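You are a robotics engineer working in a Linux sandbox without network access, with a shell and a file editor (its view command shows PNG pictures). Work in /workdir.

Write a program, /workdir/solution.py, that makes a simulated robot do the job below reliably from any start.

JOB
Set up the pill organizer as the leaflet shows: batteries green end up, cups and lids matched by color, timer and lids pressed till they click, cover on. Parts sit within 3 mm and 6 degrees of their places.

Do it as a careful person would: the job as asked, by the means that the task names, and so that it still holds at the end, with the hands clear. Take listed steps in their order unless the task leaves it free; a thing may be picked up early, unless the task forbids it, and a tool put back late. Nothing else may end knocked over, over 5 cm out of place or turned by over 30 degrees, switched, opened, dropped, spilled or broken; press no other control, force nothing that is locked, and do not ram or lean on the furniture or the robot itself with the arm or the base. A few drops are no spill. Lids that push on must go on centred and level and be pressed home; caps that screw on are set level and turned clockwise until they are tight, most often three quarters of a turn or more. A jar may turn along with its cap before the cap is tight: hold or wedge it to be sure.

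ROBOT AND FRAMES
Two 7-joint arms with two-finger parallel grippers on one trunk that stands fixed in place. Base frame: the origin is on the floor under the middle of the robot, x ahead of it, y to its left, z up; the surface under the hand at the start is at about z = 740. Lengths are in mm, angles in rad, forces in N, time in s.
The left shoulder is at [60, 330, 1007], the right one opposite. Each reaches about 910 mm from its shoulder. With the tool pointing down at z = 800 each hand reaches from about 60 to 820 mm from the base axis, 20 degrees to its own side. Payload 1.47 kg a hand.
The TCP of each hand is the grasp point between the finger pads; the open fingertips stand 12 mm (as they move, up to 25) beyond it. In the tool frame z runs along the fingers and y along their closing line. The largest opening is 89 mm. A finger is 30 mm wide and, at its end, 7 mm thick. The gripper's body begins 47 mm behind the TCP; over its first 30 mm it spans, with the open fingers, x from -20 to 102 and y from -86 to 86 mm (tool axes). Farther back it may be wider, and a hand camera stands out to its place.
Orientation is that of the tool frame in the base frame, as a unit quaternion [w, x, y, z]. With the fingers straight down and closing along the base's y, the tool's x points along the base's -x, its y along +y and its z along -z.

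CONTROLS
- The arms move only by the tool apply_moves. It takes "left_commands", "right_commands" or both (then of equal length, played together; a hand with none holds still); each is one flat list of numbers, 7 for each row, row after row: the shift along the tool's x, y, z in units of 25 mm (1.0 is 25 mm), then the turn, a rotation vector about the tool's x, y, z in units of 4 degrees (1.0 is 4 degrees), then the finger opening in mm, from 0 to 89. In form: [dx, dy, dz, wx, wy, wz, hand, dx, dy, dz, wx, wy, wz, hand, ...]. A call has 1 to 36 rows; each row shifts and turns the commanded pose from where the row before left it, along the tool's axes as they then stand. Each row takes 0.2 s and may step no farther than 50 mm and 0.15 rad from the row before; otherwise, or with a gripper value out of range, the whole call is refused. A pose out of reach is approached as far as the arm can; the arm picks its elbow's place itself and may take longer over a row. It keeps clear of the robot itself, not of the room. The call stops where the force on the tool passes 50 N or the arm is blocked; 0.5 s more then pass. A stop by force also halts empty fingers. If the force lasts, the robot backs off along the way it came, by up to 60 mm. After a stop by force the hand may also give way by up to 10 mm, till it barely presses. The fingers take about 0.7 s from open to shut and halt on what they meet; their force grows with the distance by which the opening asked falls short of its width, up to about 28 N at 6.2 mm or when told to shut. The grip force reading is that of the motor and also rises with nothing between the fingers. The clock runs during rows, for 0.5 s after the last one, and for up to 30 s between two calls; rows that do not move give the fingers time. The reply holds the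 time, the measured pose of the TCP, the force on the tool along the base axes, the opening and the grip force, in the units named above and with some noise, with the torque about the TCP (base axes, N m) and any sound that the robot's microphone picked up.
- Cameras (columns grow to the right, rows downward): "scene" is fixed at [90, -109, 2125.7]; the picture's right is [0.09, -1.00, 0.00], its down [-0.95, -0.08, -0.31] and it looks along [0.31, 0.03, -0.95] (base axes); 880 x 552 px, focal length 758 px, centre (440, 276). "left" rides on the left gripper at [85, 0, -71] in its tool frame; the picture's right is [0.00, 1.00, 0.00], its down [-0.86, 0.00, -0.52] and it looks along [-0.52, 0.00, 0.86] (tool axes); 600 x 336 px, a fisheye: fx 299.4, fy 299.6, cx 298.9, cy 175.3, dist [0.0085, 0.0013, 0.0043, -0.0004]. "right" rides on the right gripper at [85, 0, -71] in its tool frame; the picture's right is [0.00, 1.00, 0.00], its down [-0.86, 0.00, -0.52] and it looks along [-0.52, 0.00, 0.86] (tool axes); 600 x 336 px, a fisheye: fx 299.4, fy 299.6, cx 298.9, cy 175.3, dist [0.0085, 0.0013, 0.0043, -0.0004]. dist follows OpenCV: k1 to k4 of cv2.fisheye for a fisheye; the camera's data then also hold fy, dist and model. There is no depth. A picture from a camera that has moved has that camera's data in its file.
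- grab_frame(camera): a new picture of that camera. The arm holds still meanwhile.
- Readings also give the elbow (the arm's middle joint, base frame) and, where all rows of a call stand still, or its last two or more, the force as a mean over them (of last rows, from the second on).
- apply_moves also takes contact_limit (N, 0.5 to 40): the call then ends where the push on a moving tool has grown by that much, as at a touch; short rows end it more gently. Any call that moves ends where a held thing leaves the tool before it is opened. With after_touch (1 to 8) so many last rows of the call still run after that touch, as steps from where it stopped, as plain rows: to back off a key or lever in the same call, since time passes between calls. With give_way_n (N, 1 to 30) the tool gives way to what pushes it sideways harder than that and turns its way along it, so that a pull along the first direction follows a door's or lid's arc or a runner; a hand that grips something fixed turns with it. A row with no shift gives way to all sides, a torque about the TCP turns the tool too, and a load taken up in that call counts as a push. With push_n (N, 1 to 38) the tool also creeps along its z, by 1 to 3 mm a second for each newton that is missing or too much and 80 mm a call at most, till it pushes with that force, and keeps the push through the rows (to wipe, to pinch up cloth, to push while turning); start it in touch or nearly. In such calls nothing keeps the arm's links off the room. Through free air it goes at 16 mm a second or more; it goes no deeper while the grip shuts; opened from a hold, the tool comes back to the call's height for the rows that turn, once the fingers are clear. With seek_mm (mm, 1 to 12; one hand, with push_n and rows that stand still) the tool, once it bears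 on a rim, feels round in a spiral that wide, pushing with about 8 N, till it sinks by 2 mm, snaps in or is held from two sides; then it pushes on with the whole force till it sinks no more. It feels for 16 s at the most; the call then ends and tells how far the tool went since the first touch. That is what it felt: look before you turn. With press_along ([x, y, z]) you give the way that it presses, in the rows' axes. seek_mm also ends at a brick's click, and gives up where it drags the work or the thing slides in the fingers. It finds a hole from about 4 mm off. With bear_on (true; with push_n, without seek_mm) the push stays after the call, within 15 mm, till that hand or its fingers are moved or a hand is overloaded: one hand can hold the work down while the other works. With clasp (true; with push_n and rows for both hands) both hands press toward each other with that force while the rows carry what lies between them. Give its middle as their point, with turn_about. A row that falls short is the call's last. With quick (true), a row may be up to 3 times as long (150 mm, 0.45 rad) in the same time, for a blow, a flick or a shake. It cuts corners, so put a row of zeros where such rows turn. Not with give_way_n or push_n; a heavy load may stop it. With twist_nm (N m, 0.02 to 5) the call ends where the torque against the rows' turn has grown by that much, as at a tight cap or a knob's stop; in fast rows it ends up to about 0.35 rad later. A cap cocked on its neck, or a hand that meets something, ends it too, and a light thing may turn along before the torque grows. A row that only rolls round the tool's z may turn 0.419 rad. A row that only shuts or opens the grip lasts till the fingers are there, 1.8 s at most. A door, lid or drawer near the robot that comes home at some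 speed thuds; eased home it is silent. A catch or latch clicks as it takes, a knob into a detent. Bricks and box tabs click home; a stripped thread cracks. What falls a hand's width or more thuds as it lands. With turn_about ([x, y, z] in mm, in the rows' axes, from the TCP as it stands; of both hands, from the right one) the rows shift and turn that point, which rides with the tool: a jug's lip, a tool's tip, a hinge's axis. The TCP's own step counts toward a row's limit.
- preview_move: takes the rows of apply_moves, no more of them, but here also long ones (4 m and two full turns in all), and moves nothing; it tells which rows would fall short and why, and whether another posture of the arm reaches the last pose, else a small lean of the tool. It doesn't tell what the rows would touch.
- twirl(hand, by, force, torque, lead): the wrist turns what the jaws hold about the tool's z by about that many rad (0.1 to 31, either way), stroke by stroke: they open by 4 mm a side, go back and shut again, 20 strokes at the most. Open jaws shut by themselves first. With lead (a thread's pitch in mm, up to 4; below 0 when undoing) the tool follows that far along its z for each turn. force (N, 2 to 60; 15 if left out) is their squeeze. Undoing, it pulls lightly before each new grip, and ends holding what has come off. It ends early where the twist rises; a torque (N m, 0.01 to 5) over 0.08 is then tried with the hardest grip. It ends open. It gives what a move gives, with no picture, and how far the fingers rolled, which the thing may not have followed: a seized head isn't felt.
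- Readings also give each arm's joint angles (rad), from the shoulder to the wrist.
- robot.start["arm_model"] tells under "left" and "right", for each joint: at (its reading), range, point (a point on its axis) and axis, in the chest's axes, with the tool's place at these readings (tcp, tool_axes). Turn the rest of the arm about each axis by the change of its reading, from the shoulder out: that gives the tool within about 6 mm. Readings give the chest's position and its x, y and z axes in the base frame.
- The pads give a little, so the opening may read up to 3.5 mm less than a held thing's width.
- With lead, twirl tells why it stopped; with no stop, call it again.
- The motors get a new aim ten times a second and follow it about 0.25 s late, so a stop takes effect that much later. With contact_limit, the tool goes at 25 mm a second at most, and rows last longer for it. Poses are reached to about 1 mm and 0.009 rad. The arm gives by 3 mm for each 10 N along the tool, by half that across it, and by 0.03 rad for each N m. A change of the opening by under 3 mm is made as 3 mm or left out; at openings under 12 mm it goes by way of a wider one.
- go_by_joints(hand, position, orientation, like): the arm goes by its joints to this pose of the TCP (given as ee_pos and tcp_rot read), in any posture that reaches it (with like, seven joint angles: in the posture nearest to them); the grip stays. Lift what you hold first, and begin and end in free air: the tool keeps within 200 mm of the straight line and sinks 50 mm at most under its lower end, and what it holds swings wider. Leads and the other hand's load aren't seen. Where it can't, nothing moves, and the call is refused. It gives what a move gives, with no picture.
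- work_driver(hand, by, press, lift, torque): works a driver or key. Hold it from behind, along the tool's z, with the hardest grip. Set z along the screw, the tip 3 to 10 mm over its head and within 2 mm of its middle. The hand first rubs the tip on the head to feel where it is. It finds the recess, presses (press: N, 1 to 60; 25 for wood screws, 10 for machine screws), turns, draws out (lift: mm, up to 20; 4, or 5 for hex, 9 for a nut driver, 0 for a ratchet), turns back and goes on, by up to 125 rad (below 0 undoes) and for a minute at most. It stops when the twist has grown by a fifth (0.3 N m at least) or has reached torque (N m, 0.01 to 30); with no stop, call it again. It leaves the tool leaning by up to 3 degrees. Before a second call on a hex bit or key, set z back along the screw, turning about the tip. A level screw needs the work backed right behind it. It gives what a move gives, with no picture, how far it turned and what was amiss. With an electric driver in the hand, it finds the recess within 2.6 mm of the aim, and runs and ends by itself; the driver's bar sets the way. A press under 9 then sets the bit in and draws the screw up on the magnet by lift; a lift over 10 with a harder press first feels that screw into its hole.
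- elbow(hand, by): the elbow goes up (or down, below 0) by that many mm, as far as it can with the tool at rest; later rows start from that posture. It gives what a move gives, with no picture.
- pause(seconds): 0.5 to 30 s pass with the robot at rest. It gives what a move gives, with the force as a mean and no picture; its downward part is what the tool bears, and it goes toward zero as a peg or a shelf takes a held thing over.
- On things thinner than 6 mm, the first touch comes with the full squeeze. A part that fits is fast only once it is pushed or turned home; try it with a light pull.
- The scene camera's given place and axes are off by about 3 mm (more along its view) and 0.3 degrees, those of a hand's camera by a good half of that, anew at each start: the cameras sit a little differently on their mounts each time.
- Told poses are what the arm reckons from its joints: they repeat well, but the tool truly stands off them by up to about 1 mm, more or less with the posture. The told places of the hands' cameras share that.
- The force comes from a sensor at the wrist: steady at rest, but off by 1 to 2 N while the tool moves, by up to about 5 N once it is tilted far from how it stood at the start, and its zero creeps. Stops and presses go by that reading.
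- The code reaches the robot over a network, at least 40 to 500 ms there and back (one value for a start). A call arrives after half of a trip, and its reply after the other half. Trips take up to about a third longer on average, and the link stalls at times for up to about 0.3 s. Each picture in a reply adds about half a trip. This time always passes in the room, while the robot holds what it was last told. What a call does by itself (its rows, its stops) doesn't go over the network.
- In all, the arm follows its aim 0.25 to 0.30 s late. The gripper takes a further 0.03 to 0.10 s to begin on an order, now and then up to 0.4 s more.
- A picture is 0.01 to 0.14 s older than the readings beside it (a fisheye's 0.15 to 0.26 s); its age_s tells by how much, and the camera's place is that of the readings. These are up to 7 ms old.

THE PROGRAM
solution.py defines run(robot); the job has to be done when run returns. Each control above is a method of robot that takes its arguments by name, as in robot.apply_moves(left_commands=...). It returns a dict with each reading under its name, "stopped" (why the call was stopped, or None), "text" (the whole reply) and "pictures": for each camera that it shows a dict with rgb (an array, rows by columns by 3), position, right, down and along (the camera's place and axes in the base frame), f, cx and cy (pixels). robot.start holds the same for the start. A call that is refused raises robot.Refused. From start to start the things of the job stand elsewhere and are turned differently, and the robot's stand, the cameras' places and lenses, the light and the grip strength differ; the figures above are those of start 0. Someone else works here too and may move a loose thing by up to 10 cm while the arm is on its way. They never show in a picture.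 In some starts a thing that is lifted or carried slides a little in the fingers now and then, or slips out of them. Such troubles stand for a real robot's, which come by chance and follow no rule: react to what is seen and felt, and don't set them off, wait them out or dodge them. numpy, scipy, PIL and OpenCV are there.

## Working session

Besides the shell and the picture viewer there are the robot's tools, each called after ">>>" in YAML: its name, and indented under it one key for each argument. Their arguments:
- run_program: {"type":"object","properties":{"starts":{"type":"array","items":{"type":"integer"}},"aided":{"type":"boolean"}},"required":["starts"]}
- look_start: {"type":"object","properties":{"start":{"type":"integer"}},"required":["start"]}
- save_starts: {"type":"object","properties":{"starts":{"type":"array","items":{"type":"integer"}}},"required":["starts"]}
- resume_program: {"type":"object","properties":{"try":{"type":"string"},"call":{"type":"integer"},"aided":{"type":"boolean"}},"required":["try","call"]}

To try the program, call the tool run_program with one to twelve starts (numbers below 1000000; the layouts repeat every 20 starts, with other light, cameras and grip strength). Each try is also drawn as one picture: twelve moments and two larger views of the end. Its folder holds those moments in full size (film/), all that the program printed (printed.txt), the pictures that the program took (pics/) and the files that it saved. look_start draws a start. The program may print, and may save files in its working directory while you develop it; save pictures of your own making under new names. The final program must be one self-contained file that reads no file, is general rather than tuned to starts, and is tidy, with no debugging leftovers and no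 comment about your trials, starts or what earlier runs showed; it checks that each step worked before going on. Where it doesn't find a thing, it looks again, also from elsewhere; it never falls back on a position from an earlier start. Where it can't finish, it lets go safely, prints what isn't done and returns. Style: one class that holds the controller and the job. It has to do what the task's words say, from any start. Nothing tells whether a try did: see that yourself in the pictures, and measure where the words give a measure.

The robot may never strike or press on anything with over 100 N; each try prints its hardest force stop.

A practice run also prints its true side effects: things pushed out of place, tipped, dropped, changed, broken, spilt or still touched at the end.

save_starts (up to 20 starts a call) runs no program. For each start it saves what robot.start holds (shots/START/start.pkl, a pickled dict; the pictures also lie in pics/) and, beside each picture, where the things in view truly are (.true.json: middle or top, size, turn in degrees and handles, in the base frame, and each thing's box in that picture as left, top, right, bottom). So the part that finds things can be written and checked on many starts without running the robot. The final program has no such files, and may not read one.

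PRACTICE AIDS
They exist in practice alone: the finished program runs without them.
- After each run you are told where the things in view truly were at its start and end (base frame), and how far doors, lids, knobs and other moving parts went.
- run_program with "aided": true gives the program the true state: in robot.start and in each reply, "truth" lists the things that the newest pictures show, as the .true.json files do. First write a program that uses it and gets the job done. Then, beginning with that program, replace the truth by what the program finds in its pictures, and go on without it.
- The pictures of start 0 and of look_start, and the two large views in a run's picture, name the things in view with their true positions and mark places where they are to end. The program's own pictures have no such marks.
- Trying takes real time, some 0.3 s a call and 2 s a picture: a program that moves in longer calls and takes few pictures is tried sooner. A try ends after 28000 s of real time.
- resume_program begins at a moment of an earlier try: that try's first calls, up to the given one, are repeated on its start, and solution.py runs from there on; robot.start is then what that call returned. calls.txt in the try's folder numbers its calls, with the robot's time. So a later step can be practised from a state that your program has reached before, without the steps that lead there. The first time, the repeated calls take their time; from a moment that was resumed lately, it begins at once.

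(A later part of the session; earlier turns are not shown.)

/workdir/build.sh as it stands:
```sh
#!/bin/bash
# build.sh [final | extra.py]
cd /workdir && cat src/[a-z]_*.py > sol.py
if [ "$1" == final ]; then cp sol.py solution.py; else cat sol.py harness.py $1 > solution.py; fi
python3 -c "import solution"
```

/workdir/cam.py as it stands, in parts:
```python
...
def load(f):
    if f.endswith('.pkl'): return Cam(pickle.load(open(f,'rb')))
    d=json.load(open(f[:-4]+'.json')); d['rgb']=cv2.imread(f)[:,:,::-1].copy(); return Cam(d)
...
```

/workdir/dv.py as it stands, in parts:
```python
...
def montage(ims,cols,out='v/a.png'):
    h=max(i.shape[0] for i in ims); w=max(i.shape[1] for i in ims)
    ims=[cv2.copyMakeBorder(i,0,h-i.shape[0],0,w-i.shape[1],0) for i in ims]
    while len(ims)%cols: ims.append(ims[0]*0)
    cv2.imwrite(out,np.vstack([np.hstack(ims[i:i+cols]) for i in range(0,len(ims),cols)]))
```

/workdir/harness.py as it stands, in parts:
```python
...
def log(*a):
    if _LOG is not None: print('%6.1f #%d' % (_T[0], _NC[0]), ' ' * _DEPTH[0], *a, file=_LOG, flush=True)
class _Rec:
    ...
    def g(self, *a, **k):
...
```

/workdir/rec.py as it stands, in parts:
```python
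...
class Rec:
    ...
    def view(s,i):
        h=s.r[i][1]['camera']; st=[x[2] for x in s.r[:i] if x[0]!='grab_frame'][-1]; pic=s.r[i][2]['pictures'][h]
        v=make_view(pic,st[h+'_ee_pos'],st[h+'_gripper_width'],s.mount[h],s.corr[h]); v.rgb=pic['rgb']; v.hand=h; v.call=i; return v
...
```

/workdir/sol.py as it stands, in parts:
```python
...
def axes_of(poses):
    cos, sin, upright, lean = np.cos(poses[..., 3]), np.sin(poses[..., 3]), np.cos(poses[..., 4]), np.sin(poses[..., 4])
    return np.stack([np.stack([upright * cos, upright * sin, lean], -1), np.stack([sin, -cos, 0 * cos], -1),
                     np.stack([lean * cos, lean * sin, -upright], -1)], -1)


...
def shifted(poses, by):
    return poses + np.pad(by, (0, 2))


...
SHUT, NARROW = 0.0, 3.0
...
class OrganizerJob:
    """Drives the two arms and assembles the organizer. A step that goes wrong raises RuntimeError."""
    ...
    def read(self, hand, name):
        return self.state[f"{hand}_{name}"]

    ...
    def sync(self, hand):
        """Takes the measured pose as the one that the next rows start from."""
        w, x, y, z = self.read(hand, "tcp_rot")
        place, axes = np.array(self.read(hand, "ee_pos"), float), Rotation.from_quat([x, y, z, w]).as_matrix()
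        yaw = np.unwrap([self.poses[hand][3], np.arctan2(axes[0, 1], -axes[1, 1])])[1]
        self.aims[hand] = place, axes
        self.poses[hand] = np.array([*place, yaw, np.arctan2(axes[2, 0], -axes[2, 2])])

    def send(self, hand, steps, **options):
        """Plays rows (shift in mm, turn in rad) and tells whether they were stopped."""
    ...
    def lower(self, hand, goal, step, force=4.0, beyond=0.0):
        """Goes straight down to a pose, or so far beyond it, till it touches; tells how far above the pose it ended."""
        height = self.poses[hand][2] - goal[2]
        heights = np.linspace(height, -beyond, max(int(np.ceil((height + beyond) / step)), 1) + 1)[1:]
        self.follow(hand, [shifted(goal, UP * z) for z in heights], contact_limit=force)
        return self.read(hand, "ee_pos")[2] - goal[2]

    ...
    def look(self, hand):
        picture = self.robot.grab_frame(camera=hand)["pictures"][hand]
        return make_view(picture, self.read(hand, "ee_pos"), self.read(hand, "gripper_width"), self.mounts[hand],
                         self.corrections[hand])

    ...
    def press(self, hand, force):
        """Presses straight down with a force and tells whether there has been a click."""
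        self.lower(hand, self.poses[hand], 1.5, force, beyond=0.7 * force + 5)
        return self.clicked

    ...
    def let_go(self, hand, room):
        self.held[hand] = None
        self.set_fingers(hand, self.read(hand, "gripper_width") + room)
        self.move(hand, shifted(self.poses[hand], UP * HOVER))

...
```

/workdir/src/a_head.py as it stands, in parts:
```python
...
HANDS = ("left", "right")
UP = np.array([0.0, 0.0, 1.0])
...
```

>>> run_program:
  starts: [2,8,9,13]

```text
start 2: the program ran to its end; ended at 1997 s after 987 calls; force stops 0; side effects: none; picture: runs/013_start2/film.png
truly, at the start (base frame, mm): pill organizer base middle [569.0, -80.0, 762.0], turned -92.0 degrees; day cup middle [384.0, 261.0, 755.0], turned -31.0 degrees; day cup middle [521.0, 276.0, 755.0], turned 79.0 degrees; day cup middle [401.0, 74.0, 755.0], turned -137.0 degrees; day cup middle [495.0, 155.0, 755.0], turned -97.0 degrees; day cup middle [478.0, 74.0, 755.0], turned -80.0 degrees; day cup middle [596.0, 77.0, 755.0], turned -84.0 degrees; day cup middle [750.0, 21.0, 755.0], turned -83.0 degrees; timer battery middle [413.0, 147.0, 765.0], turned 115.0 degrees; timer battery middle [715.0, -98.0, 765.0], turned -160.0 degrees; dust cover middle [645.0, -381.0, 784.0], turned -97.0 degrees; day lid middle [500.0, -531.0, 747.0], turned 26.0 degrees; day lid middle [737.0, -174.0, 747.0], turned -93.0 degrees; day lid middle [474.0, -238.0, 747.0], turned 83.0 degrees; day lid middle [403.0, -445.0, 747.0], turned -23.0 degrees; day lid middle [654.0, -236.0, 747.0], turned -92.0 degrees
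truly, at the end (base frame, mm): pill organizer base middle [566.0, -80.0, 762.0], turned -93.0 degrees; day cup middle [384.0, 261.0, 755.0], turned -31.0 degrees; day cup middle [521.0, 276.0, 755.0], turned 79.0 degrees; day cup middle [401.0, 74.0, 755.0], turned -137.0 degrees; day cup middle [495.0, 155.0, 755.0], turned -97.0 degrees; day cup middle [478.0, 74.0, 755.0], turned -80.0 degrees; day cup middle [596.0, 77.0, 755.0], turned -84.0 degrees; day cup middle [750.0, 21.0, 755.0], turned -83.0 degrees; timer battery middle [566.0, -91.0, 779.0], turned 104.0 degrees; timer battery middle [567.0, -70.0, 779.0], turned -94.0 degrees; dust cover middle [645.0, -381.0, 784.0], turned -97.0 degrees; day lid middle [500.0, -531.0, 747.0], turned 26.0 degrees; day lid middle [737.0, -174.0, 747.0], turned -93.0 degrees; day lid middle [474.0, -238.0, 747.0], turned 83.0 degrees; day lid middle [403.0, -445.0, 747.0], turned -23.0 degrees; day lid middle [654.0, -236.0, 747.0], turned -92.0 degrees
timer: it does not go into its place
timer: it does not go into its place
timer: it does not go into its place
timer: it does not go into its place
timer: it does not go into its place
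timer: it does not go into its place
timer: it does not go into its place
timer: it slipped out of the fingers
timer: it is not to be seen
timer: it is not to be seen
timer: it is not to be seen
timer: it is not to be seen
Not done: timer, red cup, orange cup, yellow cup, green cup, blue cup, purple cup, pink cup, red lid, orange lid, yellow lid, green lid, blue lid, purple lid, pink lid, cover
sim 1997 s real 3488 s pics 180

start 8: the program ran to its end; ended at 2052 s after 1114 calls; force stops 0; side effects: none; picture: runs/013_start8/film.png
truly, at the start (base frame, mm): pill organizer base middle [647.0, 35.0, 762.0], turned -90.0 degrees; day cup middle [704.0, 191.0, 755.0], turned -17.0 degrees; day cup middle [687.0, 400.0, 755.0], turned 14.0 degrees; day cup middle [436.0, 225.0, 755.0], turned -105.0 degrees; day cup middle [579.0, 315.0, 755.0], turned -78.0 degrees; day cup middle [481.0, 135.0, 755.0], turned -56.0 degrees; day cup middle [552.0, 215.0, 755.0], turned -89.0 degrees; day cup middle [805.0, 235.0, 755.0], turned -16.0 degrees; timer battery middle [500.0, 196.0, 765.0], turned 173.0 degrees; timer battery middle [488.0, 324.0, 765.0], turned 173.0 degrees; dust cover middle [808.0, -357.0, 784.0], turned -130.0 degrees; day lid middle [624.0, -341.0, 747.0], turned 100.0 degrees; day lid middle [753.0, -129.0, 747.0], turned -102.0 degrees; day lid middle [549.0, -172.0, 747.0], turned 78.0 degrees; day lid middle [452.0, -270.0, 747.0], turned -79.0 degrees; day lid middle [691.0, -171.0, 747.0], turned -7.0 degrees
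truly, at the end (base frame, mm): pill organizer base middle [646.0, 35.0, 762.0], turned -90.0 degrees; day cup middle [704.0, 191.0, 755.0], turned -17.0 degrees; day cup middle [687.0, 400.0, 755.0], turned 14.0 degrees; day cup middle [436.0, 225.0, 755.0], turned -105.0 degrees; day cup middle [579.0, 315.0, 755.0], turned -78.0 degrees; day cup middle [481.0, 135.0, 755.0], turned -56.0 degrees; day cup middle [552.0, 215.0, 755.0], turned -89.0 degrees; day cup middle [805.0, 235.0, 755.0], turned -16.0 degrees; timer battery middle [647.0, 45.0, 779.0], turned 125.0 degrees; timer battery middle [647.0, 25.0, 779.0], turned 147.0 degrees; dust cover middle [808.0, -357.0, 784.0], turned -130.0 degrees; day lid middle [624.0, -341.0, 747.0], turned 100.0 degrees; day lid middle [753.0, -129.0, 747.0], turned -102.0 degrees; day lid middle [549.0, -172.0, 747.0], turned 78.0 degrees; day lid middle [452.0, -270.0, 747.0], turned -79.0 degrees; day lid middle [691.0, -171.0, 747.0], turned -7.0 degrees
timer: it does not go into its place
timer: it does not go into its place
timer: it does not go into its place
timer: it does not go into its place
timer: it does not go into its place
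timer: it does not go into its place
timer: it does not go into its place
timer: it does not go into its place
timer: it does not go into its place
timer: it slipped out of the fingers
timer: it is not to be seen
timer: the fingers did not close on it
Not done: timer, red cup, orange cup, yellow cup, green cup, blue cup, purple cup, pink cup, red lid, orange lid, yellow lid, green lid, blue lid, purple lid, pink lid, cover
sim 2052 s real 3677 s pics 191

start 9: the program ran to its end; ended at 2567 s after 1281 calls; force stops 0; side effects: none; picture: runs/013_start9/film.png
truly, at the start (base frame, mm): pill organizer base middle [547.0, -165.0, 762.0], turned -90.0 degrees; day cup middle [382.0, 111.0, 755.0], turned -81.0 degrees; day cup middle [502.0, 200.0, 755.0], turned -23.0 degrees; day cup middle [365.0, -24.0, 755.0], turned -108.0 degrees; day cup middle [546.0, 117.0, 755.0], turned -93.0 degrees; day cup middle [443.0, 7.0, 755.0], turned -76.0 degrees; day cup middle [535.0, 24.0, 755.0], turned 138.0 degrees; day cup middle [607.0, -4.0, 755.0], turned -77.0 degrees; timer battery middle [486.0, 127.0, 765.0], turned -165.0 degrees; timer battery middle [441.0, 183.0, 765.0], turned -1.0 degrees; dust cover middle [655.0, -525.0, 784.0], turned 90.0 degrees; day lid middle [291.0, -632.0, 747.0], turned -125.0 degrees; day lid middle [514.0, -439.0, 747.0], turned -84.0 degrees; day lid middle [439.0, -407.0, 747.0], turned -139.0 degrees; day lid middle [331.0, -561.0, 747.0], turned 16.0 degrees; day lid middle [583.0, -325.0, 747.0], turned -94.0 degrees
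truly, at the end (base frame, mm): pill organizer base middle [548.0, -157.0, 762.0], turned -90.0 degrees; day cup middle [382.0, 111.0, 755.0], turned -81.0 degrees; day cup middle [502.0, 200.0, 755.0], turned -23.0 degrees; day cup middle [365.0, -24.0, 755.0], turned -108.0 degrees; day cup middle [546.0, 117.0, 755.0], turned -93.0 degrees; day cup middle [443.0, 7.0, 755.0], turned -76.0 degrees; day cup middle [535.0, 24.0, 755.0], turned 138.0 degrees; day cup middle [607.0, -4.0, 755.0], turned -77.0 degrees; timer battery middle [548.0, -146.0, 779.0], turned 134.0 degrees; timer battery middle [548.0, -167.0, 779.0], turned -35.0 degrees; dust cover middle [655.0, -525.0, 784.0], turned 90.0 degrees; day lid middle [291.0, -632.0, 747.0], turned -125.0 degrees; day lid middle [514.0, -439.0, 747.0], turned -84.0 degrees; day lid middle [439.0, -407.0, 747.0], turned -139.0 degrees; day lid middle [331.0, -561.0, 747.0], turned 16.0 degrees; day lid middle [583.0, -325.0, 747.0], turned -94.0 degrees
timer: it is not to be seen
timer: it does not go into its place
timer: it is not where it was
timer: it does not go into its place
timer: it does not go into its place
timer: it does not go into its place
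timer: it does not go into its place
timer: it does not go into its place
timer: it does not go into its place
timer: it does not go into its place
timer: it does not go into its place
timer: it does not go into its place
Not done: timer, red cup, orange cup, yellow cup, green cup, blue cup, purple cup, pink cup, red lid, orange lid, yellow lid, green lid, blue lid, purple lid, pink lid, cover
sim 2567 s real 4469 s pics 205

start 13: the program ran to its end; ended at 2161 s after 1061 calls; force stops 0; side effects: none; picture: runs/013_start13/film.png
truly, at the start (base frame, mm): pill organizer base middle [547.0, -65.0, 762.0], turned -90.0 degrees; day cup middle [321.0, 176.0, 755.0], turned 15.0 degrees; day cup middle [511.0, 256.0, 755.0], turned -97.0 degrees; day cup middle [408.0, 188.0, 755.0], turned 8.0 degrees; day cup middle [527.0, 186.0, 755.0], turned -80.0 degrees; day cup middle [444.0, 119.0, 755.0], turned -119.0 degrees; day cup middle [548.0, 121.0, 755.0], turned -97.0 degrees; day cup middle [715.0, 14.0, 755.0], turned -2.0 degrees; timer battery middle [464.0, 250.0, 765.0], turned 57.0 degrees; timer battery middle [603.0, 116.0, 765.0], turned -160.0 degrees; dust cover middle [618.0, -396.0, 784.0], turned -85.0 degrees; day lid middle [305.0, -446.0, 747.0], turned -148.0 degrees; day lid middle [630.0, -246.0, 747.0], turned -66.0 degrees; day lid middle [368.0, -245.0, 747.0], turned -106.0 degrees; day lid middle [360.0, -352.0, 747.0], turned -10.0 degrees; day lid middle [524.0, -256.0, 747.0], turned 178.0 degrees
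truly, at the end (base frame, mm): pill organizer base middle [544.0, -62.0, 762.0], turned -90.0 degrees; day cup middle [478.0, -61.0, 769.0], turned 2.0 degrees; day cup middle [503.0, -10.0, 769.0], turned -156.0 degrees; day cup middle [559.0, 2.0, 769.0], turned -14.0 degrees; day cup middle [604.0, -33.0, 769.0], turned -77.0 degrees; day cup middle [604.0, -91.0, 769.0], turned -140.0 degrees; day cup middle [558.0, -126.0, 769.0], turned -116.0 degrees; day cup middle [503.0, -113.0, 769.0], turned -72.0 degrees; dust cover middle [543.0, -62.0, 798.0], turned -49.0 degrees; day lid middle [478.0, -61.0, 785.0], turned -98.0 degrees; day lid middle [503.0, -10.0, 785.0], turned -18.0 degrees; day lid middle [559.0, 2.0, 785.0], turned -68.0 degrees; day lid middle [604.0, -33.0, 785.0], turned -7.0 degrees; day lid middle [604.0, -91.0, 785.0], turned 123.0 degrees; day lid middle [558.0, -126.0, 785.0], turned -57.0 degrees; day lid middle [503.0, -113.0, 785.0], turned -67.0 degrees
timer: it does not go into its place
timer: it does not go into its place
timer: it does not go into its place
timer: it does not go into its place
timer: it does not go into its place
timer: it does not go into its place
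The organizer is set up.
sim 2161 s real 3755 s pics 213
```

```bash
cd /workdir; for r in 13 2; do echo == $r; awk '/> fit_part \(\(timer/{f=1} /> fit_part \(\(cup/{f=0} f' runs/013_start$r/log.txt | grep -E "> seat|< seat|< lower|< feel|held |> lower|< press|heard|< sight" | sed 's/ j \[[^]]*\]//' | cut -c1-150 | head -62; done
```

```text
== 13
 208.9 #82    > lower (right, [ 553.94 -563.13  781.82   -0.44    0.  ], 4.50)
 211.9 #83    < lower -0.62
 216.1 #87    held timer[ 0.91  0.1  23.73] l179.7 s0.81/82
 222.1 #89     held timer[ 0.99  0.04 23.48] l179.7 s0.86/55
 222.1 #89    < sight [547.74 -65.05 816.76   0.5   -0.01]
 225.3 #90    > seat (right, [547.74 -65.05 816.76   0.5   -0.01], 12)
 225.3 #90     > lower (right, [547.74 -65.05 816.76   0.5   -0.01], 2.00)
 229.5 #91     < lower 6.94
 229.5 #92     held timer[ 1.17  0.04 23.54] l179.7 s0.88/60
 231.8 #93     < feel [-1.59 -0.69  4.08]
 235.5 #95     < feel [-0.38  0.18 -0.09]
 235.5 #95     > lower (right, [547.01 -65.57 816.76   0.5   -0.01], 2.00)
 237.4 #96     < lower 7.34
 239.2 #97     < feel [-1.46 -0.59  3.85]
 242.9 #99     < feel [-0.24  0.22 -0.14]
 242.9 #99     > lower (right, [546.26 -66.07 816.76   0.5   -0.01], 2.00)
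 244.7 #100     < lower 7.34
 246.6 #101     < feel [-1.63 -0.34  3.55]
 250.2 #103     < feel [-0.32  0.24 -0.26]
 250.2 #103     > lower (right, [545.44 -66.44 816.76   0.5   -0.01], 2.00)
 252.1 #104     < lower 7.04
 253.9 #105     < feel [-1.55 -0.83  3.86]
 257.5 #107     < feel [-0.38  0.23 -0.12]
 257.5 #107     > lower (right, [544.77 -67.04 816.76   0.5   -0.01], 2.00)
 259.5 #108     < lower 5.44
 261.3 #109     < feel [-2.02 -0.85  4.15]
 265.0 #111     < feel [-0.51  0.12 -0.1 ]
 265.0 #111     > lower (right, [544.02 -67.53 816.76   0.5   -0.01], 2.00)
 266.7 #112     < lower 7.04
 268.6 #113     < feel [-1.24  0.89  3.07]
 272.2 #115     < feel [-0.53  0.16 -0.09]
 272.2 #115    < seat False
 274.9 #117     held timer[ 1.35  0.58 26.16] l179.6 s0.50/56
 274.9 #117    < sight [547.06 -64.66 819.55   0.5   -0.01]
 278.2 #118    > seat (right, [547.06 -64.66 819.55   0.5   -0.01], 12)
 278.2 #118     > lower (right, [547.06 -64.66 819.55   0.5   -0.01], 2.00)
 282.3 #119     < lower 9.25
 282.3 #120     held timer[ 1.41  0.84 26.05] l179.6 s0.67/56
 284.9 #121     < feel [-0.77  0.11  3.22]
 288.5 #123     < feel [-0.54  0.14 -0.12]
 288.5 #123    < seat False
 291.2 #125     held timer[ 1.43  0.72 25.59] l179.6 s0.70/56
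 291.2 #125    < sight [547.15 -64.62 818.92   0.5   -0.01]
 294.4 #126    > seat (right, [547.15 -64.62 818.92   0.5   -0.01], 12)
 294.4 #126     > lower (right, [547.15 -64.62 818.92   0.5   -0.01], 2.00)
 298.4 #127     < lower 8.28
 298.4 #128     held timer[ 1.61  0.47 24.78] l179.6 s0.82/59
 300.8 #129     < feel [-0.83 -0.46  0.23]
 304.5 #131     < feel [-0.61  0.15 -0.43]
 304.5 #131     > lower (right, [546.84 -65.46 818.92   0.5   -0.01], 2.00)
 306.7 #132     < lower 4.98
 308.6 #133     < feel [-1.17  1.11  3.1 ]
 312.2 #135     < feel [-0.71  0.07 -0.25]
 312.2 #135     > lower (right, [546.48 -64.64 818.92   0.5   -0.01], 2.00)
 314.1 #136     < lower 5.48
 315.9 #137     < feel [-1.83 -0.89  3.81]
 319.6 #139     < feel [-0.62  0.09 -0.35]
 319.6 #139     > lower (right, [545.78 -65.21 818.92   0.5   -0.01], 2.00)
 321.4 #140     < lower 4.98
 323.2 #141     < feel [-0.3  -0.58  2.93]
 326.9 #143     < feel [-0.61  0.   -0.46]
 326.9 #143     > lower (right, [546.2  -66.   818.92   0.5   -0.01], 2.00)
== 2
 214.5 #82    > lower (right, [ 711.3  -533.12  781.88   -0.3     0.09], 4.50)
 217.5 #83    < lower 0.02
 221.6 #87    held timer[-1.63  0.14 24.21] l174.6 s0.78/84
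 228.0 #89     held timer[-1.6   0.11 24.29] l174.6 s0.84/55
 228.0 #89    < sight [568.54 -80.17 818.06   0.46   0.09]
 231.2 #90    > seat (right, [568.54 -80.17 818.06   0.46   0.09], 12)
 231.2 #90     > lower (right, [568.54 -80.17 818.06   0.46   0.09], 2.00)
 235.4 #91     < lower 7.14
 235.4 #92     held timer[-1.43  0.03 24.51] l174.6 s0.86/51
 237.6 #93     < feel [ 0.06 -0.3   4.65]
 241.2 #95     < feel [0.5  0.56 0.45]
 241.2 #95     > lower (right, [568.13 -80.97 818.06   0.46   0.09], 2.00)
 242.7 #96     < lower 8.54
 244.5 #97     < feel [-0.01  0.36  3.3 ]
 248.2 #99     < feel [0.51 0.55 0.5 ]
 248.2 #99     > lower (right, [567.29 -81.28 818.06   0.46   0.09], 2.00)
 250.2 #100     < lower 6.94
 252.0 #101     < feel [0.   1.33 3.76]
 255.6 #103     < feel [0.52 0.33 0.38]
 255.6 #103     > lower (right, [566.87 -80.48 818.06   0.46   0.09], 2.00)
 257.3 #104     < lower 6.64
 259.1 #105     < feel [-0.68 -0.77  4.26]
 262.8 #107     < feel [0.57 0.42 0.51]
 262.8 #107     > lower (right, [566.22 -81.1  818.06   0.46   0.09], 2.00)
 264.6 #108     < lower 6.84
 266.4 #109     < feel [ 0.78 -0.21  3.75]
 270.1 #111     < feel [0.52 0.29 0.54]
 270.1 #111     > lower (right, [566.64 -81.9  818.06   0.46   0.09], 2.00)
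 271.9 #112     < lower 6.84
 273.7 #113     < feel [-0.08  1.69  3.76]
 277.6 #115     < feel [0.43 0.26 0.61]
 277.6 #115    < seat False
 280.2 #117     held timer[-1.47 -0.36 25.91] l174.6 s0.65/52
 280.2 #117    < sight [568.3  -80.54 819.65   0.46   0.09]
 283.4 #118    > seat (right, [568.3  -80.54 819.65   0.46   0.09], 12)
 283.4 #118     > lower (right, [568.3  -80.54 819.65   0.46   0.09], 2.00)
 287.4 #119     < lower 8.55
 287.4 #120     held timer[-1.34 -0.53 25.73] l174.6 s0.68/42
 289.7 #121     < feel [-0.36 -0.18  1.95]
 293.2 #123     < feel [0.43 0.27 0.48]
 293.2 #123     > lower (right, [567.52 -80.99 819.65   0.46   0.09], 2.00)
 295.4 #124     < lower 5.35
 297.1 #125     < feel [-0.11  1.14  3.93]
 300.8 #127     < feel [0.57 0.22 0.63]
 300.8 #127     > lower (right, [566.98 -80.26 819.65   0.46   0.09], 2.00)
 302.5 #128     < lower 4.85
 304.3 #129     < feel [-1.2  -1.99  4.95]
 307.9 #131     < feel [0.45 0.26 0.63]
 307.9 #131     > lower (right, [566.45 -80.99 819.65   0.46   0.09], 2.00)
 309.6 #132     < lower 5.05
 311.4 #133     < feel [-0.95 -0.29  4.61]
 315.1 #135     < feel [0.34 0.3  0.67]
 315.1 #135     > lower (right, [565.63 -81.36 819.65   0.46   0.09], 2.00)
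 316.9 #136     < lower 5.15
 318.6 #137     < feel [ 1.41 -0.01  4.  ]
 322.3 #139     < feel [0.46 0.17 0.61]
 322.3 #139     > lower (right, [566.52 -81.53 819.65   0.46   0.09], 2.00)
 323.9 #140     < lower 6.25
 325.8 #141     < feel [-2.3  -0.23  4.33]
 329.4 #143     < feel [0.51 0.13 0.76]
 329.4 #143    < seat False
 332.1 #145     held timer[-1.31 -0.6  26.01] l174.6 s0.64/53
```

```bash
cd /workdir && awk '/> fit_part \(\(timer/{f=1} /> fit_part \(\(cup/{f=0} f' runs/013_start13/log.txt | grep -E "> seat|< seat|apply|held |< press|heard|< sight|inspect" | sed 's/ j \[[^]]*\]//' | cut -c1-170 | tail -28; echo; awk '/> fit_part \(\(timer/{f=1} /> fit_part \(\(cup/{f=0} f' runs/011_start12/log.txt | grep -E "> seat|< seat|apply" | sed 's/ j \[[^]]*\]//' | cut -c1-170 | tail -9; grep -c heard runs/013_start{2,8,9}/log.txt; grep heard runs/013_start{2,8,9}/log.txt | sed 's/ j \[[^]]*\]//'| cut -c1-200
```

```text
1613.9 #783     . apply l 5  [541.1, -61.3, 828.8] w 47.9 F [-0.2, -0.2, -0.1] 
1615.8 #784      . apply l 5  [541.1, -61.4, 828.7] w 47.9 F [-0.2, -0.4, -0.1] 
1617.5 #785      . apply l 12 {'contact_limit': 4.0} [540.8, -61.2, 824.5] w 47.9 F [0.0, -0.2, 0.5] ['stopped in row 5 (left hand): the force on the tool changed by as m
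1619.4 #786      . apply l 5  [540.8, -61.3, 824.5] w 47.9 F [-1.4, 0.8, 3.4] 
1621.2 #787     . apply l 5  [540.7, -60.3, 828.2] w 47.9 F [-0.5, -0.2, 0.0] 
1623.0 #788      . apply l 5  [540.9, -60.2, 828.2] w 47.9 F [-0.2, -0.5, 0.1] 
1625.0 #789      . apply l 12 {'contact_limit': 4.0} [540.5, -60.5, 824.2] w 47.9 F [0.2, -0.4, 0.9] ['stopped in row 5 (left hand): the force on the tool changed by as m
1626.8 #790      . apply l 5  [540.3, -60.5, 824.2] w 47.9 F [0.6, 0.2, 3.1] 
1628.7 #791     . apply l 5  [539.1, -59.2, 828.3] w 47.9 F [0.0, -0.5, 0.1] 
1630.5 #792      . apply l 5  [539.1, -59.2, 828.3] w 47.9 F [0.0, -0.3, -0.2] 
1630.5 #792    < seat False
1633.2 #793     . apply l 9  [516.6, -40.2, 860.0] w 47.9 F [-0.1, -0.4, 0.2] 
1633.2 #794     held timer[ 0.35  0.45 25.61] l179.8 s0.39/58
1633.2 #794    < sight [541.97 -61.46 819.43  -0.68  -0.  ]
1636.5 #795    . apply l 9  [541.5, -61.6, 854.6] w 47.9 F [-0.2, -0.3, 0.1] 
1636.5 #795    > seat (left, [541.97 -61.46 819.43  -0.68  -0.  ], 12)
1640.6 #796      . apply l 24 {'contact_limit': 4.0} [542.4, -61.5, 827.5] w 47.9 F [-0.4, -0.2, 0.7] ['stopped in row 16 (left hand): the force on the tool changed by as
1640.6 #797     held timer[ 0.21  0.24 27.72] l179.8 s0.46/48
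1643.0 #798      . apply l 5  [542.8, -61.6, 827.6] w 47.9 F [-0.9, 0.5, 3.4] 
1644.8 #799     . apply l 5  [542.1, -61.3, 831.2] w 47.9 F [-0.2, -0.2, 0.0] 
1646.6 #800      . apply l 5  [542.1, -61.4, 831.1] w 47.9 F [-0.5, -0.2, 0.2] 
1648.8 #801      . apply l 11 {'contact_limit': 4.0} [540.5, -60.7, 824.5] w 47.9 F [-0.6, -0.2, 0.4] ['stopped in row 7 (left hand): the force on the tool changed by as 
1648.8 #801    < seat True
1652.2 #802      . apply l 13 {'contact_limit': 20} [542.1, -61.8, 817.7] w 47.9 F [-6.4, 5.0, 18.4] ['heard: snap']
1652.2 #802    < press True
1653.9 #803     . apply l 1  [542.0, -61.7, 817.5] w 55.1 F [-0.3, -0.3, 0.2] 
1655.7 #804     . apply l 5  [541.0, -61.2, 860.2] w 55.1 F [0.2, -0.2, 0.1] 
1655.7 #804    > inspect (left, (timer, 0))

 217.1 #92    . apply r 9  [495.0, -59.1, 853.4] w 48.8 F [0.3, 0.1, 0.0] 
 217.1 #92    > seat (right, (timer, 0), [495.19 -59.59 819.57   0.55  -0.08])
 221.1 #93      . apply r 19 {'contact_limit': 4.0} [496.4, -59.2, 825.8] w 48.8 F [1.0, 0.2, 0.4] ['stopped in row 17 (right hand): the force on the tool changed by as m
 223.9 #94      . apply r 11 {'contact_limit': 11.0} [497.2, -58.1, 822.8] w 48.4 F [3.0, 1.4, 0.0] ['stopped in row 11 (right hand): the force on the tool changed by as 
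 226.9 #95      . apply r 13 {'contact_limit': 20} [497.3, -59.1, 819.4] w 48.4 F [2.3, 0.8, 0.5] ['stopped in row 12 (right hand): the force on the tool changed by as mu
 231.1 #96      . apply r 18 {'contact_limit': 30} [498.1, -58.8, 806.7] w 48.0 F [-1.6, -4.3, 21.3] ['heard: snap']
 231.1 #96    < seat True
 232.9 #97     . apply r 1  [498.0, -58.9, 806.7] w 56.4 F [0.4, 0.2, 0.4] 
 234.6 #98     . apply r 5  [495.2, -59.1, 849.6] w 56.4 F [0.3, 0.4, 0.2] 
runs/013_start2/log.txt:0
runs/013_start8/log.txt:0
runs/013_start9/log.txt:0
```

```bash
cd /workdir && python3 - <<'E'
from rec import *
R=Rec('013_start13'); ims=[]
for c in (89,92,117,120,125,128):
    v=R.view(c); ims.append(cv2.resize((255*(v.rgb[110:336,170:430,::-1]/255.)**0.7).astype(np.uint8),None,fx=2,fy=2,interpolation=cv2.INTER_CUBIC))
montage(ims,3)
E
```

```text
(no output)
```

View /workdir/v/a.png

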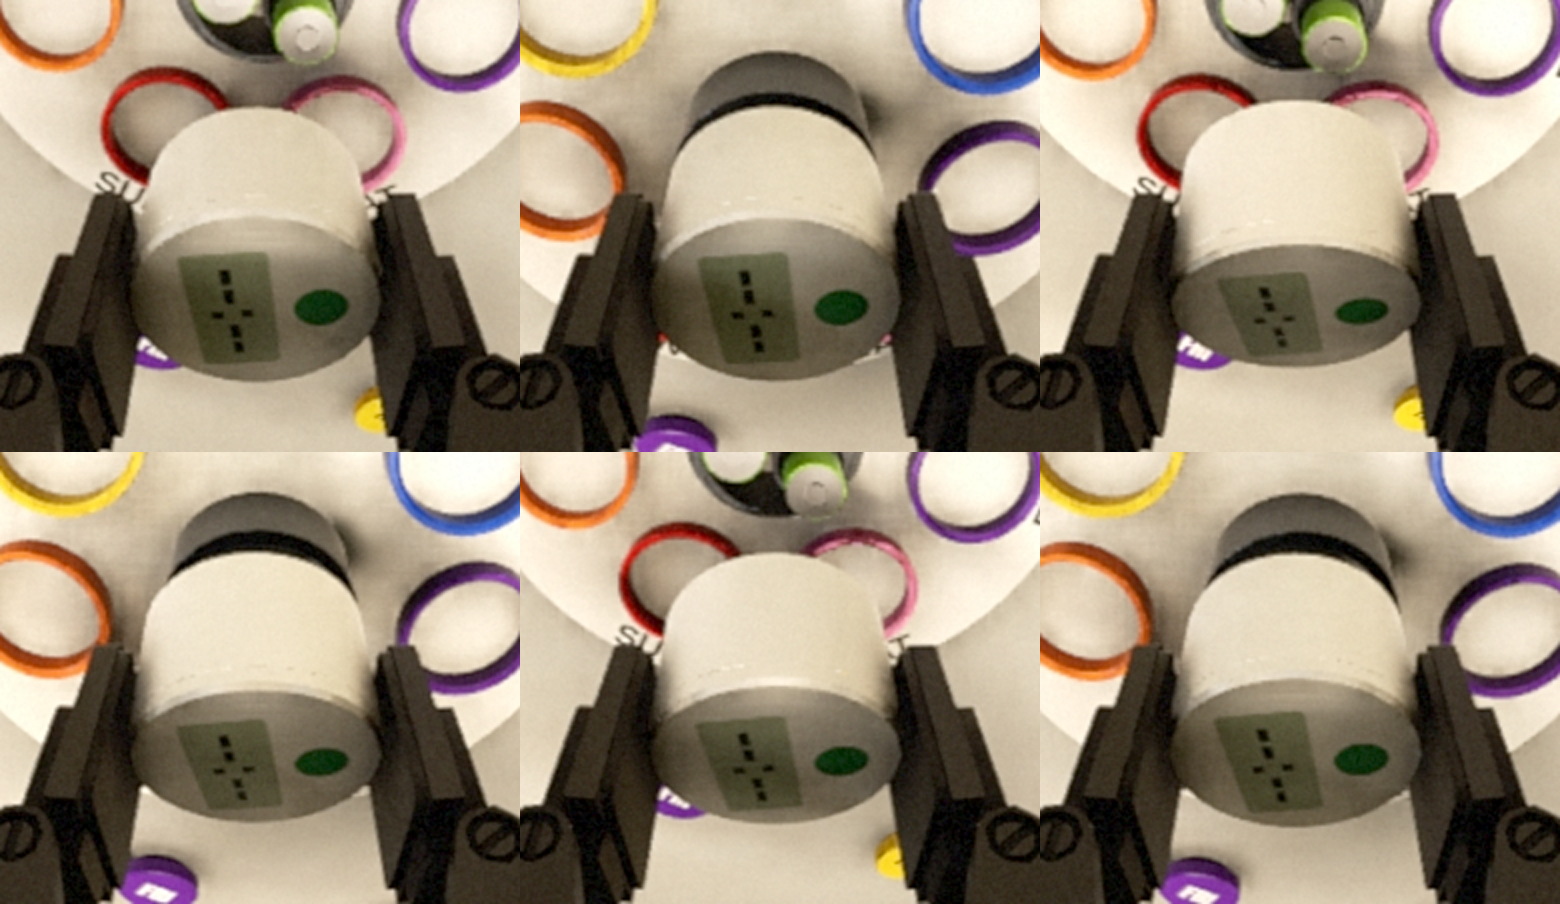

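```bash
cd /workdir && cat > summ.py <<'E'
import re,sys,numpy as np
num=lambda s:np.array(re.findall(r'-?\d+\.?\d*',s),float)
f1=lambda a:','.join('%.1f'%v for v in a)
for run in sys.argv[1:]:
    txt=open(f'runs/{run}/log.txt').read(); print('==',run); out=[]; g=None; ins=False
    for l in txt.split('\n'):
        m=re.match(r'\s*(\S+) #(\d+)\s+(.*)',l)
        if not m: continue
        c,s=m[2],m[3]
        if s.startswith(('> fit_part','> recover')):
            print(' '.join(out)); out=['#'+c,('R ' if 'recover' in s else '')+re.sub(r'.*\(\((\w{3})\w*, (\d).*',r'\1\2',s)]; g=None; ins=False
        elif s.startswith('< plan_grasp') and 'None' not in s: out+=[s[14],'t%.0f'%np.degrees(num(s)[4])]
        elif s.startswith('held'): m=re.search(r'\[(.*?)\] l\S+ s(\S+)/',s); out+=['h'+f1(num(m[1]))+'/'+m[2][1:]]
        elif s.startswith('> seat'): g=num(s); g=g[:5]; out+=['y%.0f'%np.degrees(g[3])]
        elif s.startswith('< seat'): out+=[] if 'True' in s else ['NOT']
        elif s.startswith('> let_go'): g=None
        elif s.startswith('> inspect'): ins=True
        elif ins and s.startswith('fit') and 'base' not in s: m=re.search(r' s(\S+)/\d+ d \[(.*?)\]',s); out+=['I%s/%.1f'%(m[1][1:],np.hypot(*num(m[2])[:2]))]; ins=False
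        elif s.startswith('. apply') and g is not None and '{' in s:
            m=re.search(r"\{'(\w+)': ([\d.]+).*?\} \[(.*?)\]",s); d=num(m[3])-g[:3]; cs,sn=np.cos(g[3]),np.sin(g[3])
            out+=[('S' if m[1]=='push_n' else 'L')+m[2].split('.')[0]+'('+f1([cs*d[0]+sn*d[1],sn*d[0]-cs*d[1],d[2]])+')'+('*' if 'heard' in s else '')]
        elif s.startswith('pose'): out+=['|'+re.sub(r'\s+',' ',s.split(']',1)[1])]
        elif s.startswith(('< plan_rescue','< plan_put_down','> press_in_seat')): out+=[re.sub(r'\s+',' ',s[2:90])]
        elif re.match(r'!\s+(fit_part|recover)',s): out+=['!!'+s.split('Error(')[-1][:70]]
    print(' '.join(out))
E
python3 summ.py 013_start13 | grep -v "tim0" | cut -c1-300; grep -h "seek_mm" runs/00[789]*/log.txt runs/010*/log.txt | sed 's/ j \[[^]]*\]//' | grep "w 4[789]" | cut -c1-330
```

```text
== 013_start13

#38 bat0 l t0 h-0.7,0.5,38.5/.80 h-0.7,0.4,38.8/.62 y-40 L4(-0.5,-0.2,-1.1) I.83/0.2
#54 bat1 l t10 h-5.5,0.2,38.4/.71 h-5.5,0.2,38.2/.68 y-88 L4(-0.0,-0.5,13.2) h-5.5,0.2,38.1/.59 NOT h-5.6,0.2,38.2/.65 y-88 L4(-0.3,-0.4,-0.4) I.57/1.0
#805 cup0 l t0 h-0.2,0.1,23.9/.80 h-0.2,0.1,24.0/.76 y-43 L4(0.0,-0.1,5.1) h-0.2,0.1,23.9/.64 NOT h-0.3,0.1,24.0/.76 y-44 L4(0.3,-0.4,-0.2) I.76/0.5
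#829 cup1 l t0 h1.0,-0.1,24.5/.83 h1.0,0.1,24.4/.83 y-68 L4(0.2,0.3,0.6) I.71/0.5
#845 cup2 r t0 h0.4,-0.0,25.2/.81 h0.4,-0.1,25.2/.81 y34 L4(0.4,-0.1,0.0) I.79/0.5
#861 cup3 l t0 h-0.1,0.1,25.1/.74 h-0.1,0.1,25.1/.48 y-14 L4(0.2,-0.1,-0.0) I.73/0.4
#877 cup4 l t5 h-2.2,0.0,25.1/.77 h-2.0,0.1,24.8/.70 y-48 L4(0.1,0.3,0.0) I.77/0.2
#893 cup5 l t5 h-1.3,-0.1,25.1/.71 h-1.4,-0.0,25.1/.61 y-42 L4(0.3,0.2,0.2) I.65/0.6
#909 cup6 l t15 h-5.3,0.1,23.8/.82 h-5.4,0.2,23.8/.73 y-95 L4(0.1,-0.5,1.4) I.76/0.7
#925 lid0 r t0 h0.3,0.1,23.4/.79 h0.3,0.1,23.2/.79 y23 L4(0.5,-0.1,1.8) L20(0.9,-0.2,0.6)* I.80/0.5
#942 lid1 r t0 h0.8,0.1,22.5/.80 h0.8,0.0,22.4/.77 y96 L4(0.2,0.6,0.9) L20(0.5,0.3,-0.0)* I.80/0.6
#958 lid2 r t0 h1.0,0.1,22.2/.80 h1.1,-0.0,22.0/.68 y54 L4(-0.1,0.4,1.4) L20(0.7,0.4,0.1)* I.81/0.3
#975 lid3 r t0 h-0.3,0.1,22.9/.49 h-0.3,0.1,22.8/.68 y-1 L4(0.4,0.4,1.6) L20(1.5,-0.5,0.8)* I.77/0.7
#992 lid4 r t0 h-0.2,0.1,24.1/.80 h-0.1,0.1,23.9/.79 y-46 L4(0.4,-1.2,1.5) L20(0.5,-1.0,1.2) L30(0.7,-1.0,-0.2)* I.81/0.5
#1009 lid5 r t0 h0.4,0.3,23.1/.56 h0.3,0.0,23.1/.80 y72 L4(0.4,0.6,2.3) L20(0.4,0.1,1.0)* I.80/0.2
#1025 lid6 r t0 h0.1,0.1,22.7/.80 h0.1,0.1,22.7/.80 y26 L4(0.5,0.2,2.6) L20(0.9,0.6,1.2)* I.82/0.1
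#1041 cov0 r t0 h-0.3,0.3,55.0/.70 h-0.3,0.3,54.9/.70 y29 L4(-0.3,-0.2,24.0) L4(-0.6,-0.5,0.6) I.62/0.7
 204.1 #82      . apply r 2 {'push_n': 9, 'seek_mm': 4} [536.3, -18.6, 818.6] w 48.8 F [0.4, 0.5, -0.1] ['the right tool went since the first touch: [-1.0, 0.0, -5.7]', 'stopped in row 2 (right hand): it sank and bears again, or is held from two sides; the commanded pose is now the measured one']
 196.7 #84      . apply r 2 {'push_n': 9, 'seek_mm': 4} [535.4, -18.0, 819.4] w 48.8 F [-0.3, 0.3, 0.6] ['the right tool went since the first touch: [-2.4, 0.7, -5.5]', 'stopped in row 2 (right hand): it sank and bears again, or is held fro']
 221.3 #85      . apply r 2 {'push_n': 9, 'seek_mm': 4} [586.6, -157.9, 818.9] w 48.3 F [0.8, -0.7, 0.4] ['the right tool went since the first touch: [0.0, 0.6, -5.8]', 'heard: snap', 'stopped in row 2 (right hand): it sank and bears again, or is held fro']
```

```bash
cd /workdir && for r in 2 8 9 13; do awk '/> fit_part \(\(timer/{f=1} f' runs/013_start$r/log.txt | grep -m1 "> seat"; done; grep -A12 "> seat (right, \[543\|> seat (right, \[544" runs/013_start13/log.txt | tail -14 | sed 's/ j \[[^]]*\]//' | cut -c1-200
cat >> harness.py <<'E'

def bare(robot, run):
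    live = robot.start; robot.start = _pk.load(open('/workdir/runs/%s/record.pkl' % run, 'rb'))[2]
    job = OrganizerJob(robot); job.state = live
    for hand in HANDS: job.sync(hand)
    return job
E
cat > x_timer.py <<'E'
def DEV(robot):
    job = bare(robot, '013_start2'); h = min(HANDS, key=lambda h: job.poses[h][2]); job.openings[h] = SHUT
    goal = shifted(job.poses[h], -UP * 35); fr = axes_of(goal * [1, 1, 1, 1, 0])
    def rep(s): print(s, (job.read(h, 'ee_pos') - goal[:3]) @ fr * [1, 1, -1], 'F', np.array(job.read(h, 'ft_force')) @ fr, 'click', job.clicked, 't', job.state['time_s'], (job.state['stopped'] or '')[:90])
    job.lower(h, goal, 2.0, beyond=12); rep('touch')
    job.send(h, np.zeros((2, 6)), push_n=10, seek_mm=2, press_along=(-UP @ job.aims[h][1]).tolist()); job.sync(h); rep('seek')
    for force in (20, 30):
        if not job.clicked: job.press(h, force); rep('press')
    job.let_go(h, 8); job.look(h)
E
./build.sh x_timer.py
```

```text
 231.2 #90    > seat (right, [568.54 -80.17 818.06   0.46   0.09], 12)
 205.4 #91    > seat (right, [647.57  35.17 818.06   0.56   0.09], 12)
 273.4 #113    > seat (right, [ 546.23 -164.83  817.79    0.33   -0.09], 12)
 225.3 #90    > seat (right, [547.74 -65.05 816.76   0.5   -0.01], 12)
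2140.2 #1052    > seat (right, [544.93 -61.77 852.31   0.51  -0.  ], 12)
2140.2 #1052     > lower (right, [544.93 -61.77 852.31   0.51  -0.  ], 2.00)
2145.1 #1053      . apply r 20 {'contact_limit': 4.0} [544.6, -61.7, 876.3] w 29.2 F [-0.6, 0.1, -2.5] 
2148.9 #1054      . apply r 19 {'contact_limit': 4.0} [544.2, -61.6, 852.9] w 29.2 F [-0.6, 0.1, -2.6] ['stopped in row 15 (right hand): the force on the tool changed by as mu']
2148.9 #1054     < lower 0.59
2148.9 #1054    < seat True
2148.9 #1054    > let_go (right, 8)
2150.1 #1055     . apply r 1  [544.5, -61.5, 853.1] w 37.1 F [-0.6, 0.1, -0.7] 
2151.9 #1056     . apply r 5  [544.5, -61.3, 907.7] w 37.1 F [-0.6, 0.1, -0.7] 
2151.9 #1056    > inspect (right, (cover, 0))
2151.9 #1057     pic 213 right
2151.9 #1057     fit base[544.87 -62.01 754.08] l0.0 s0.86/574 d [0.15 0.24 0.08]
2151.9 #1057     fit cover0[544.12 -61.91 798.08] l0.0 s0.62/50 d [-0.74  0.1   0.  ]
```

>>> resume_program:
  try: "013_start2"
  call: 90

```text
start 2: the program ran to its end; ended at 259 s after 6 calls; force stops 0; side effects: none; picture: runs/014_start2/film.png
truly, at the start (base frame, mm): pill organizer base middle [569.0, -80.0, 762.0], turned -92.0 degrees; day cup middle [384.0, 261.0, 755.0], turned -31.0 degrees; day cup middle [521.0, 276.0, 755.0], turned 79.0 degrees; day cup middle [401.0, 74.0, 755.0], turned -137.0 degrees; day cup middle [495.0, 155.0, 755.0], turned -97.0 degrees; day cup middle [478.0, 74.0, 755.0], turned -80.0 degrees; day cup middle [596.0, 77.0, 755.0], turned -84.0 degrees; day cup middle [750.0, 21.0, 755.0], turned -83.0 degrees; timer battery middle [413.0, 147.0, 765.0], turned 115.0 degrees; timer battery middle [715.0, -98.0, 765.0], turned -160.0 degrees; dust cover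 middle [645.0, -381.0, 784.0], turned -97.0 degrees; day lid middle [500.0, -531.0, 747.0], turned 26.0 degrees; day lid middle [737.0, -174.0, 747.0], turned -93.0 degrees; day lid middle [474.0, -238.0, 747.0], turned 83.0 degrees; day lid middle [403.0, -445.0, 747.0], turned -23.0 degrees; day lid middle [654.0, -236.0, 747.0], turned -92.0 degrees
truly, at the end (base frame, mm): pill organizer base middle [569.0, -81.0, 762.0], turned -93.0 degrees; day cup middle [384.0, 261.0, 755.0], turned -31.0 degrees; day cup middle [521.0, 276.0, 755.0], turned 79.0 degrees; day cup middle [401.0, 74.0, 755.0], turned -137.0 degrees; day cup middle [495.0, 155.0, 755.0], turned -97.0 degrees; day cup middle [478.0, 74.0, 755.0], turned -80.0 degrees; day cup middle [596.0, 77.0, 755.0], turned -84.0 degrees; day cup middle [750.0, 21.0, 755.0], turned -83.0 degrees; timer battery middle [569.0, -92.0, 779.0], turned 104.0 degrees; dust cover middle [645.0, -381.0, 784.0], turned -97.0 degrees; day lid middle [500.0, -531.0, 747.0], turned 26.0 degrees; day lid middle [737.0, -174.0, 747.0], turned -93.0 degrees; day lid middle [474.0, -238.0, 747.0], turned 83.0 degrees; day lid middle [403.0, -445.0, 747.0], turned -23.0 degrees; day lid middle [654.0, -236.0, 747.0], turned -92.0 degrees; day lid middle [409.0, -146.0, 747.0], turned 118.0 degrees
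touch [-0.09  0.4   6.7 ] F [ 0.98 -0.18 -1.2 ] click False t 235.6 stopped in row 18 (right hand): the force on the tool changed by as much as was asked; the
seek [0.18 0.31 0.4 ] F [ 1.93  1.51 -6.3 ] click True t 253.0 
sim 258 s real 44 s pics 1
```

>>> resume_program:
  try: "013_start8"
  call: 91

```text
start 8: the program ran to its end; ended at 233 s after 6 calls; force stops 0; side effects: none; picture: runs/015_start8/film.png
truly, at the start (base frame, mm): pill organizer base middle [647.0, 35.0, 762.0], turned -90.0 degrees; day cup middle [704.0, 191.0, 755.0], turned -17.0 degrees; day cup middle [687.0, 400.0, 755.0], turned 14.0 degrees; day cup middle [436.0, 225.0, 755.0], turned -105.0 degrees; day cup middle [579.0, 315.0, 755.0], turned -78.0 degrees; day cup middle [481.0, 135.0, 755.0], turned -56.0 degrees; day cup middle [552.0, 215.0, 755.0], turned -89.0 degrees; day cup middle [805.0, 235.0, 755.0], turned -16.0 degrees; timer battery middle [500.0, 196.0, 765.0], turned 173.0 degrees; timer battery middle [488.0, 324.0, 765.0], turned 173.0 degrees; dust cover middle [808.0, -357.0, 784.0], turned -130.0 degrees; day lid middle [624.0, -341.0, 747.0], turned 100.0 degrees; day lid middle [753.0, -129.0, 747.0], turned -102.0 degrees; day lid middle [549.0, -172.0, 747.0], turned 78.0 degrees; day lid middle [452.0, -270.0, 747.0], turned -79.0 degrees; day lid middle [691.0, -171.0, 747.0], turned -7.0 degrees
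truly, at the end (base frame, mm): pill organizer base middle [647.0, 35.0, 762.0], turned -90.0 degrees; day cup middle [704.0, 191.0, 755.0], turned -17.0 degrees; day cup middle [687.0, 400.0, 755.0], turned 14.0 degrees; day cup middle [436.0, 225.0, 755.0], turned -105.0 degrees; day cup middle [579.0, 315.0, 755.0], turned -78.0 degrees; day cup middle [481.0, 135.0, 755.0], turned -56.0 degrees; day cup middle [552.0, 215.0, 755.0], turned -89.0 degrees; day cup middle [805.0, 235.0, 755.0], turned -16.0 degrees; timer battery middle [646.0, 46.0, 779.0], turned 125.0 degrees; timer battery middle [647.0, 24.0, 779.0], turned 149.0 degrees; dust cover middle [808.0, -357.0, 784.0], turned -130.0 degrees; day lid middle [624.0, -341.0, 747.0], turned 100.0 degrees; day lid middle [753.0, -129.0, 747.0], turned -102.0 degrees; day lid middle [549.0, -172.0, 747.0], turned 78.0 degrees; day lid middle [452.0, -270.0, 747.0], turned -79.0 degrees; day lid middle [691.0, -171.0, 747.0], turned -7.0 degrees
touch [ 0.39 -0.82  7.1 ] F [-0.38  0.23 -0.8 ] click False t 209.6 stopped in row 18 (right hand): the force on the tool changed by as much as was asked; the
seek [ 0.63 -1.38  1.2 ] F [ 0.68  0.42 -0.7 ] click False t 226.1 stopped in row 2 (right hand): it sank and bears again, or is held from two sides; the com
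press [ 3.19 -0.95 -3.5 ] F [ -8.28   1.54 -18.5 ] click True t 229.3 
sim 233 s real 53 s pics 1
```

>>> resume_program:
  try: "013_start13"
  call: 90

```text
start 13: the program ran to its end; ended at 254 s after 6 calls; force stops 0; side effects: none; picture: runs/016_start13/film.png
truly, at the start (base frame, mm): pill organizer base middle [547.0, -65.0, 762.0], turned -90.0 degrees; day cup middle [321.0, 176.0, 755.0], turned 15.0 degrees; day cup middle [511.0, 256.0, 755.0], turned -97.0 degrees; day cup middle [408.0, 188.0, 755.0], turned 8.0 degrees; day cup middle [527.0, 186.0, 755.0], turned -80.0 degrees; day cup middle [444.0, 119.0, 755.0], turned -119.0 degrees; day cup middle [548.0, 121.0, 755.0], turned -97.0 degrees; day cup middle [715.0, 14.0, 755.0], turned -2.0 degrees; timer battery middle [464.0, 250.0, 765.0], turned 57.0 degrees; timer battery middle [603.0, 116.0, 765.0], turned -160.0 degrees; dust cover middle [618.0, -396.0, 784.0], turned -85.0 degrees; day lid middle [305.0, -446.0, 747.0], turned -148.0 degrees; day lid middle [630.0, -246.0, 747.0], turned -66.0 degrees; day lid middle [368.0, -245.0, 747.0], turned -106.0 degrees; day lid middle [360.0, -352.0, 747.0], turned -10.0 degrees; day lid middle [524.0, -256.0, 747.0], turned 178.0 degrees
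truly, at the end (base frame, mm): pill organizer base middle [547.0, -65.0, 762.0], turned -90.0 degrees; day cup middle [321.0, 176.0, 755.0], turned 15.0 degrees; day cup middle [511.0, 256.0, 755.0], turned -97.0 degrees; day cup middle [408.0, 188.0, 755.0], turned 8.0 degrees; day cup middle [527.0, 186.0, 755.0], turned -80.0 degrees; day cup middle [444.0, 119.0, 755.0], turned -119.0 degrees; day cup middle [548.0, 121.0, 755.0], turned -97.0 degrees; day cup middle [715.0, 14.0, 755.0], turned -2.0 degrees; timer battery middle [547.0, -76.0, 779.0], turned 29.0 degrees; timer battery middle [547.0, -55.0, 779.0], turned 139.0 degrees; dust cover middle [618.0, -396.0, 784.0], turned -85.0 degrees; day lid middle [630.0, -246.0, 747.0], turned -66.0 degrees; day lid middle [368.0, -245.0, 747.0], turned -106.0 degrees; day lid middle [360.0, -352.0, 747.0], turned -10.0 degrees; day lid middle [524.0, -256.0, 747.0], turned 178.0 degrees; day lid middle [367.0, -108.0, 747.0], turned -94.0 degrees
touch [ 0.51 -0.52  7.6 ] F [ 0.01 -0.45 -0.4 ] click False t 229.5 stopped in row 17 (right hand): the force on the tool changed by as much as was asked; the
seek [ 0.69 -0.65  3.6 ] F [ 0.57 -2.31 -6.8 ] click False t 247.1 
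press [ 0.83 -0.69 -0.1 ] F [-1.46 -0.45 -1.1 ] click True t 250.1 stopped in row 11 (right hand): the force on the tool changed by as much as was asked; the
sim 253 s real 62 s pics 1
```

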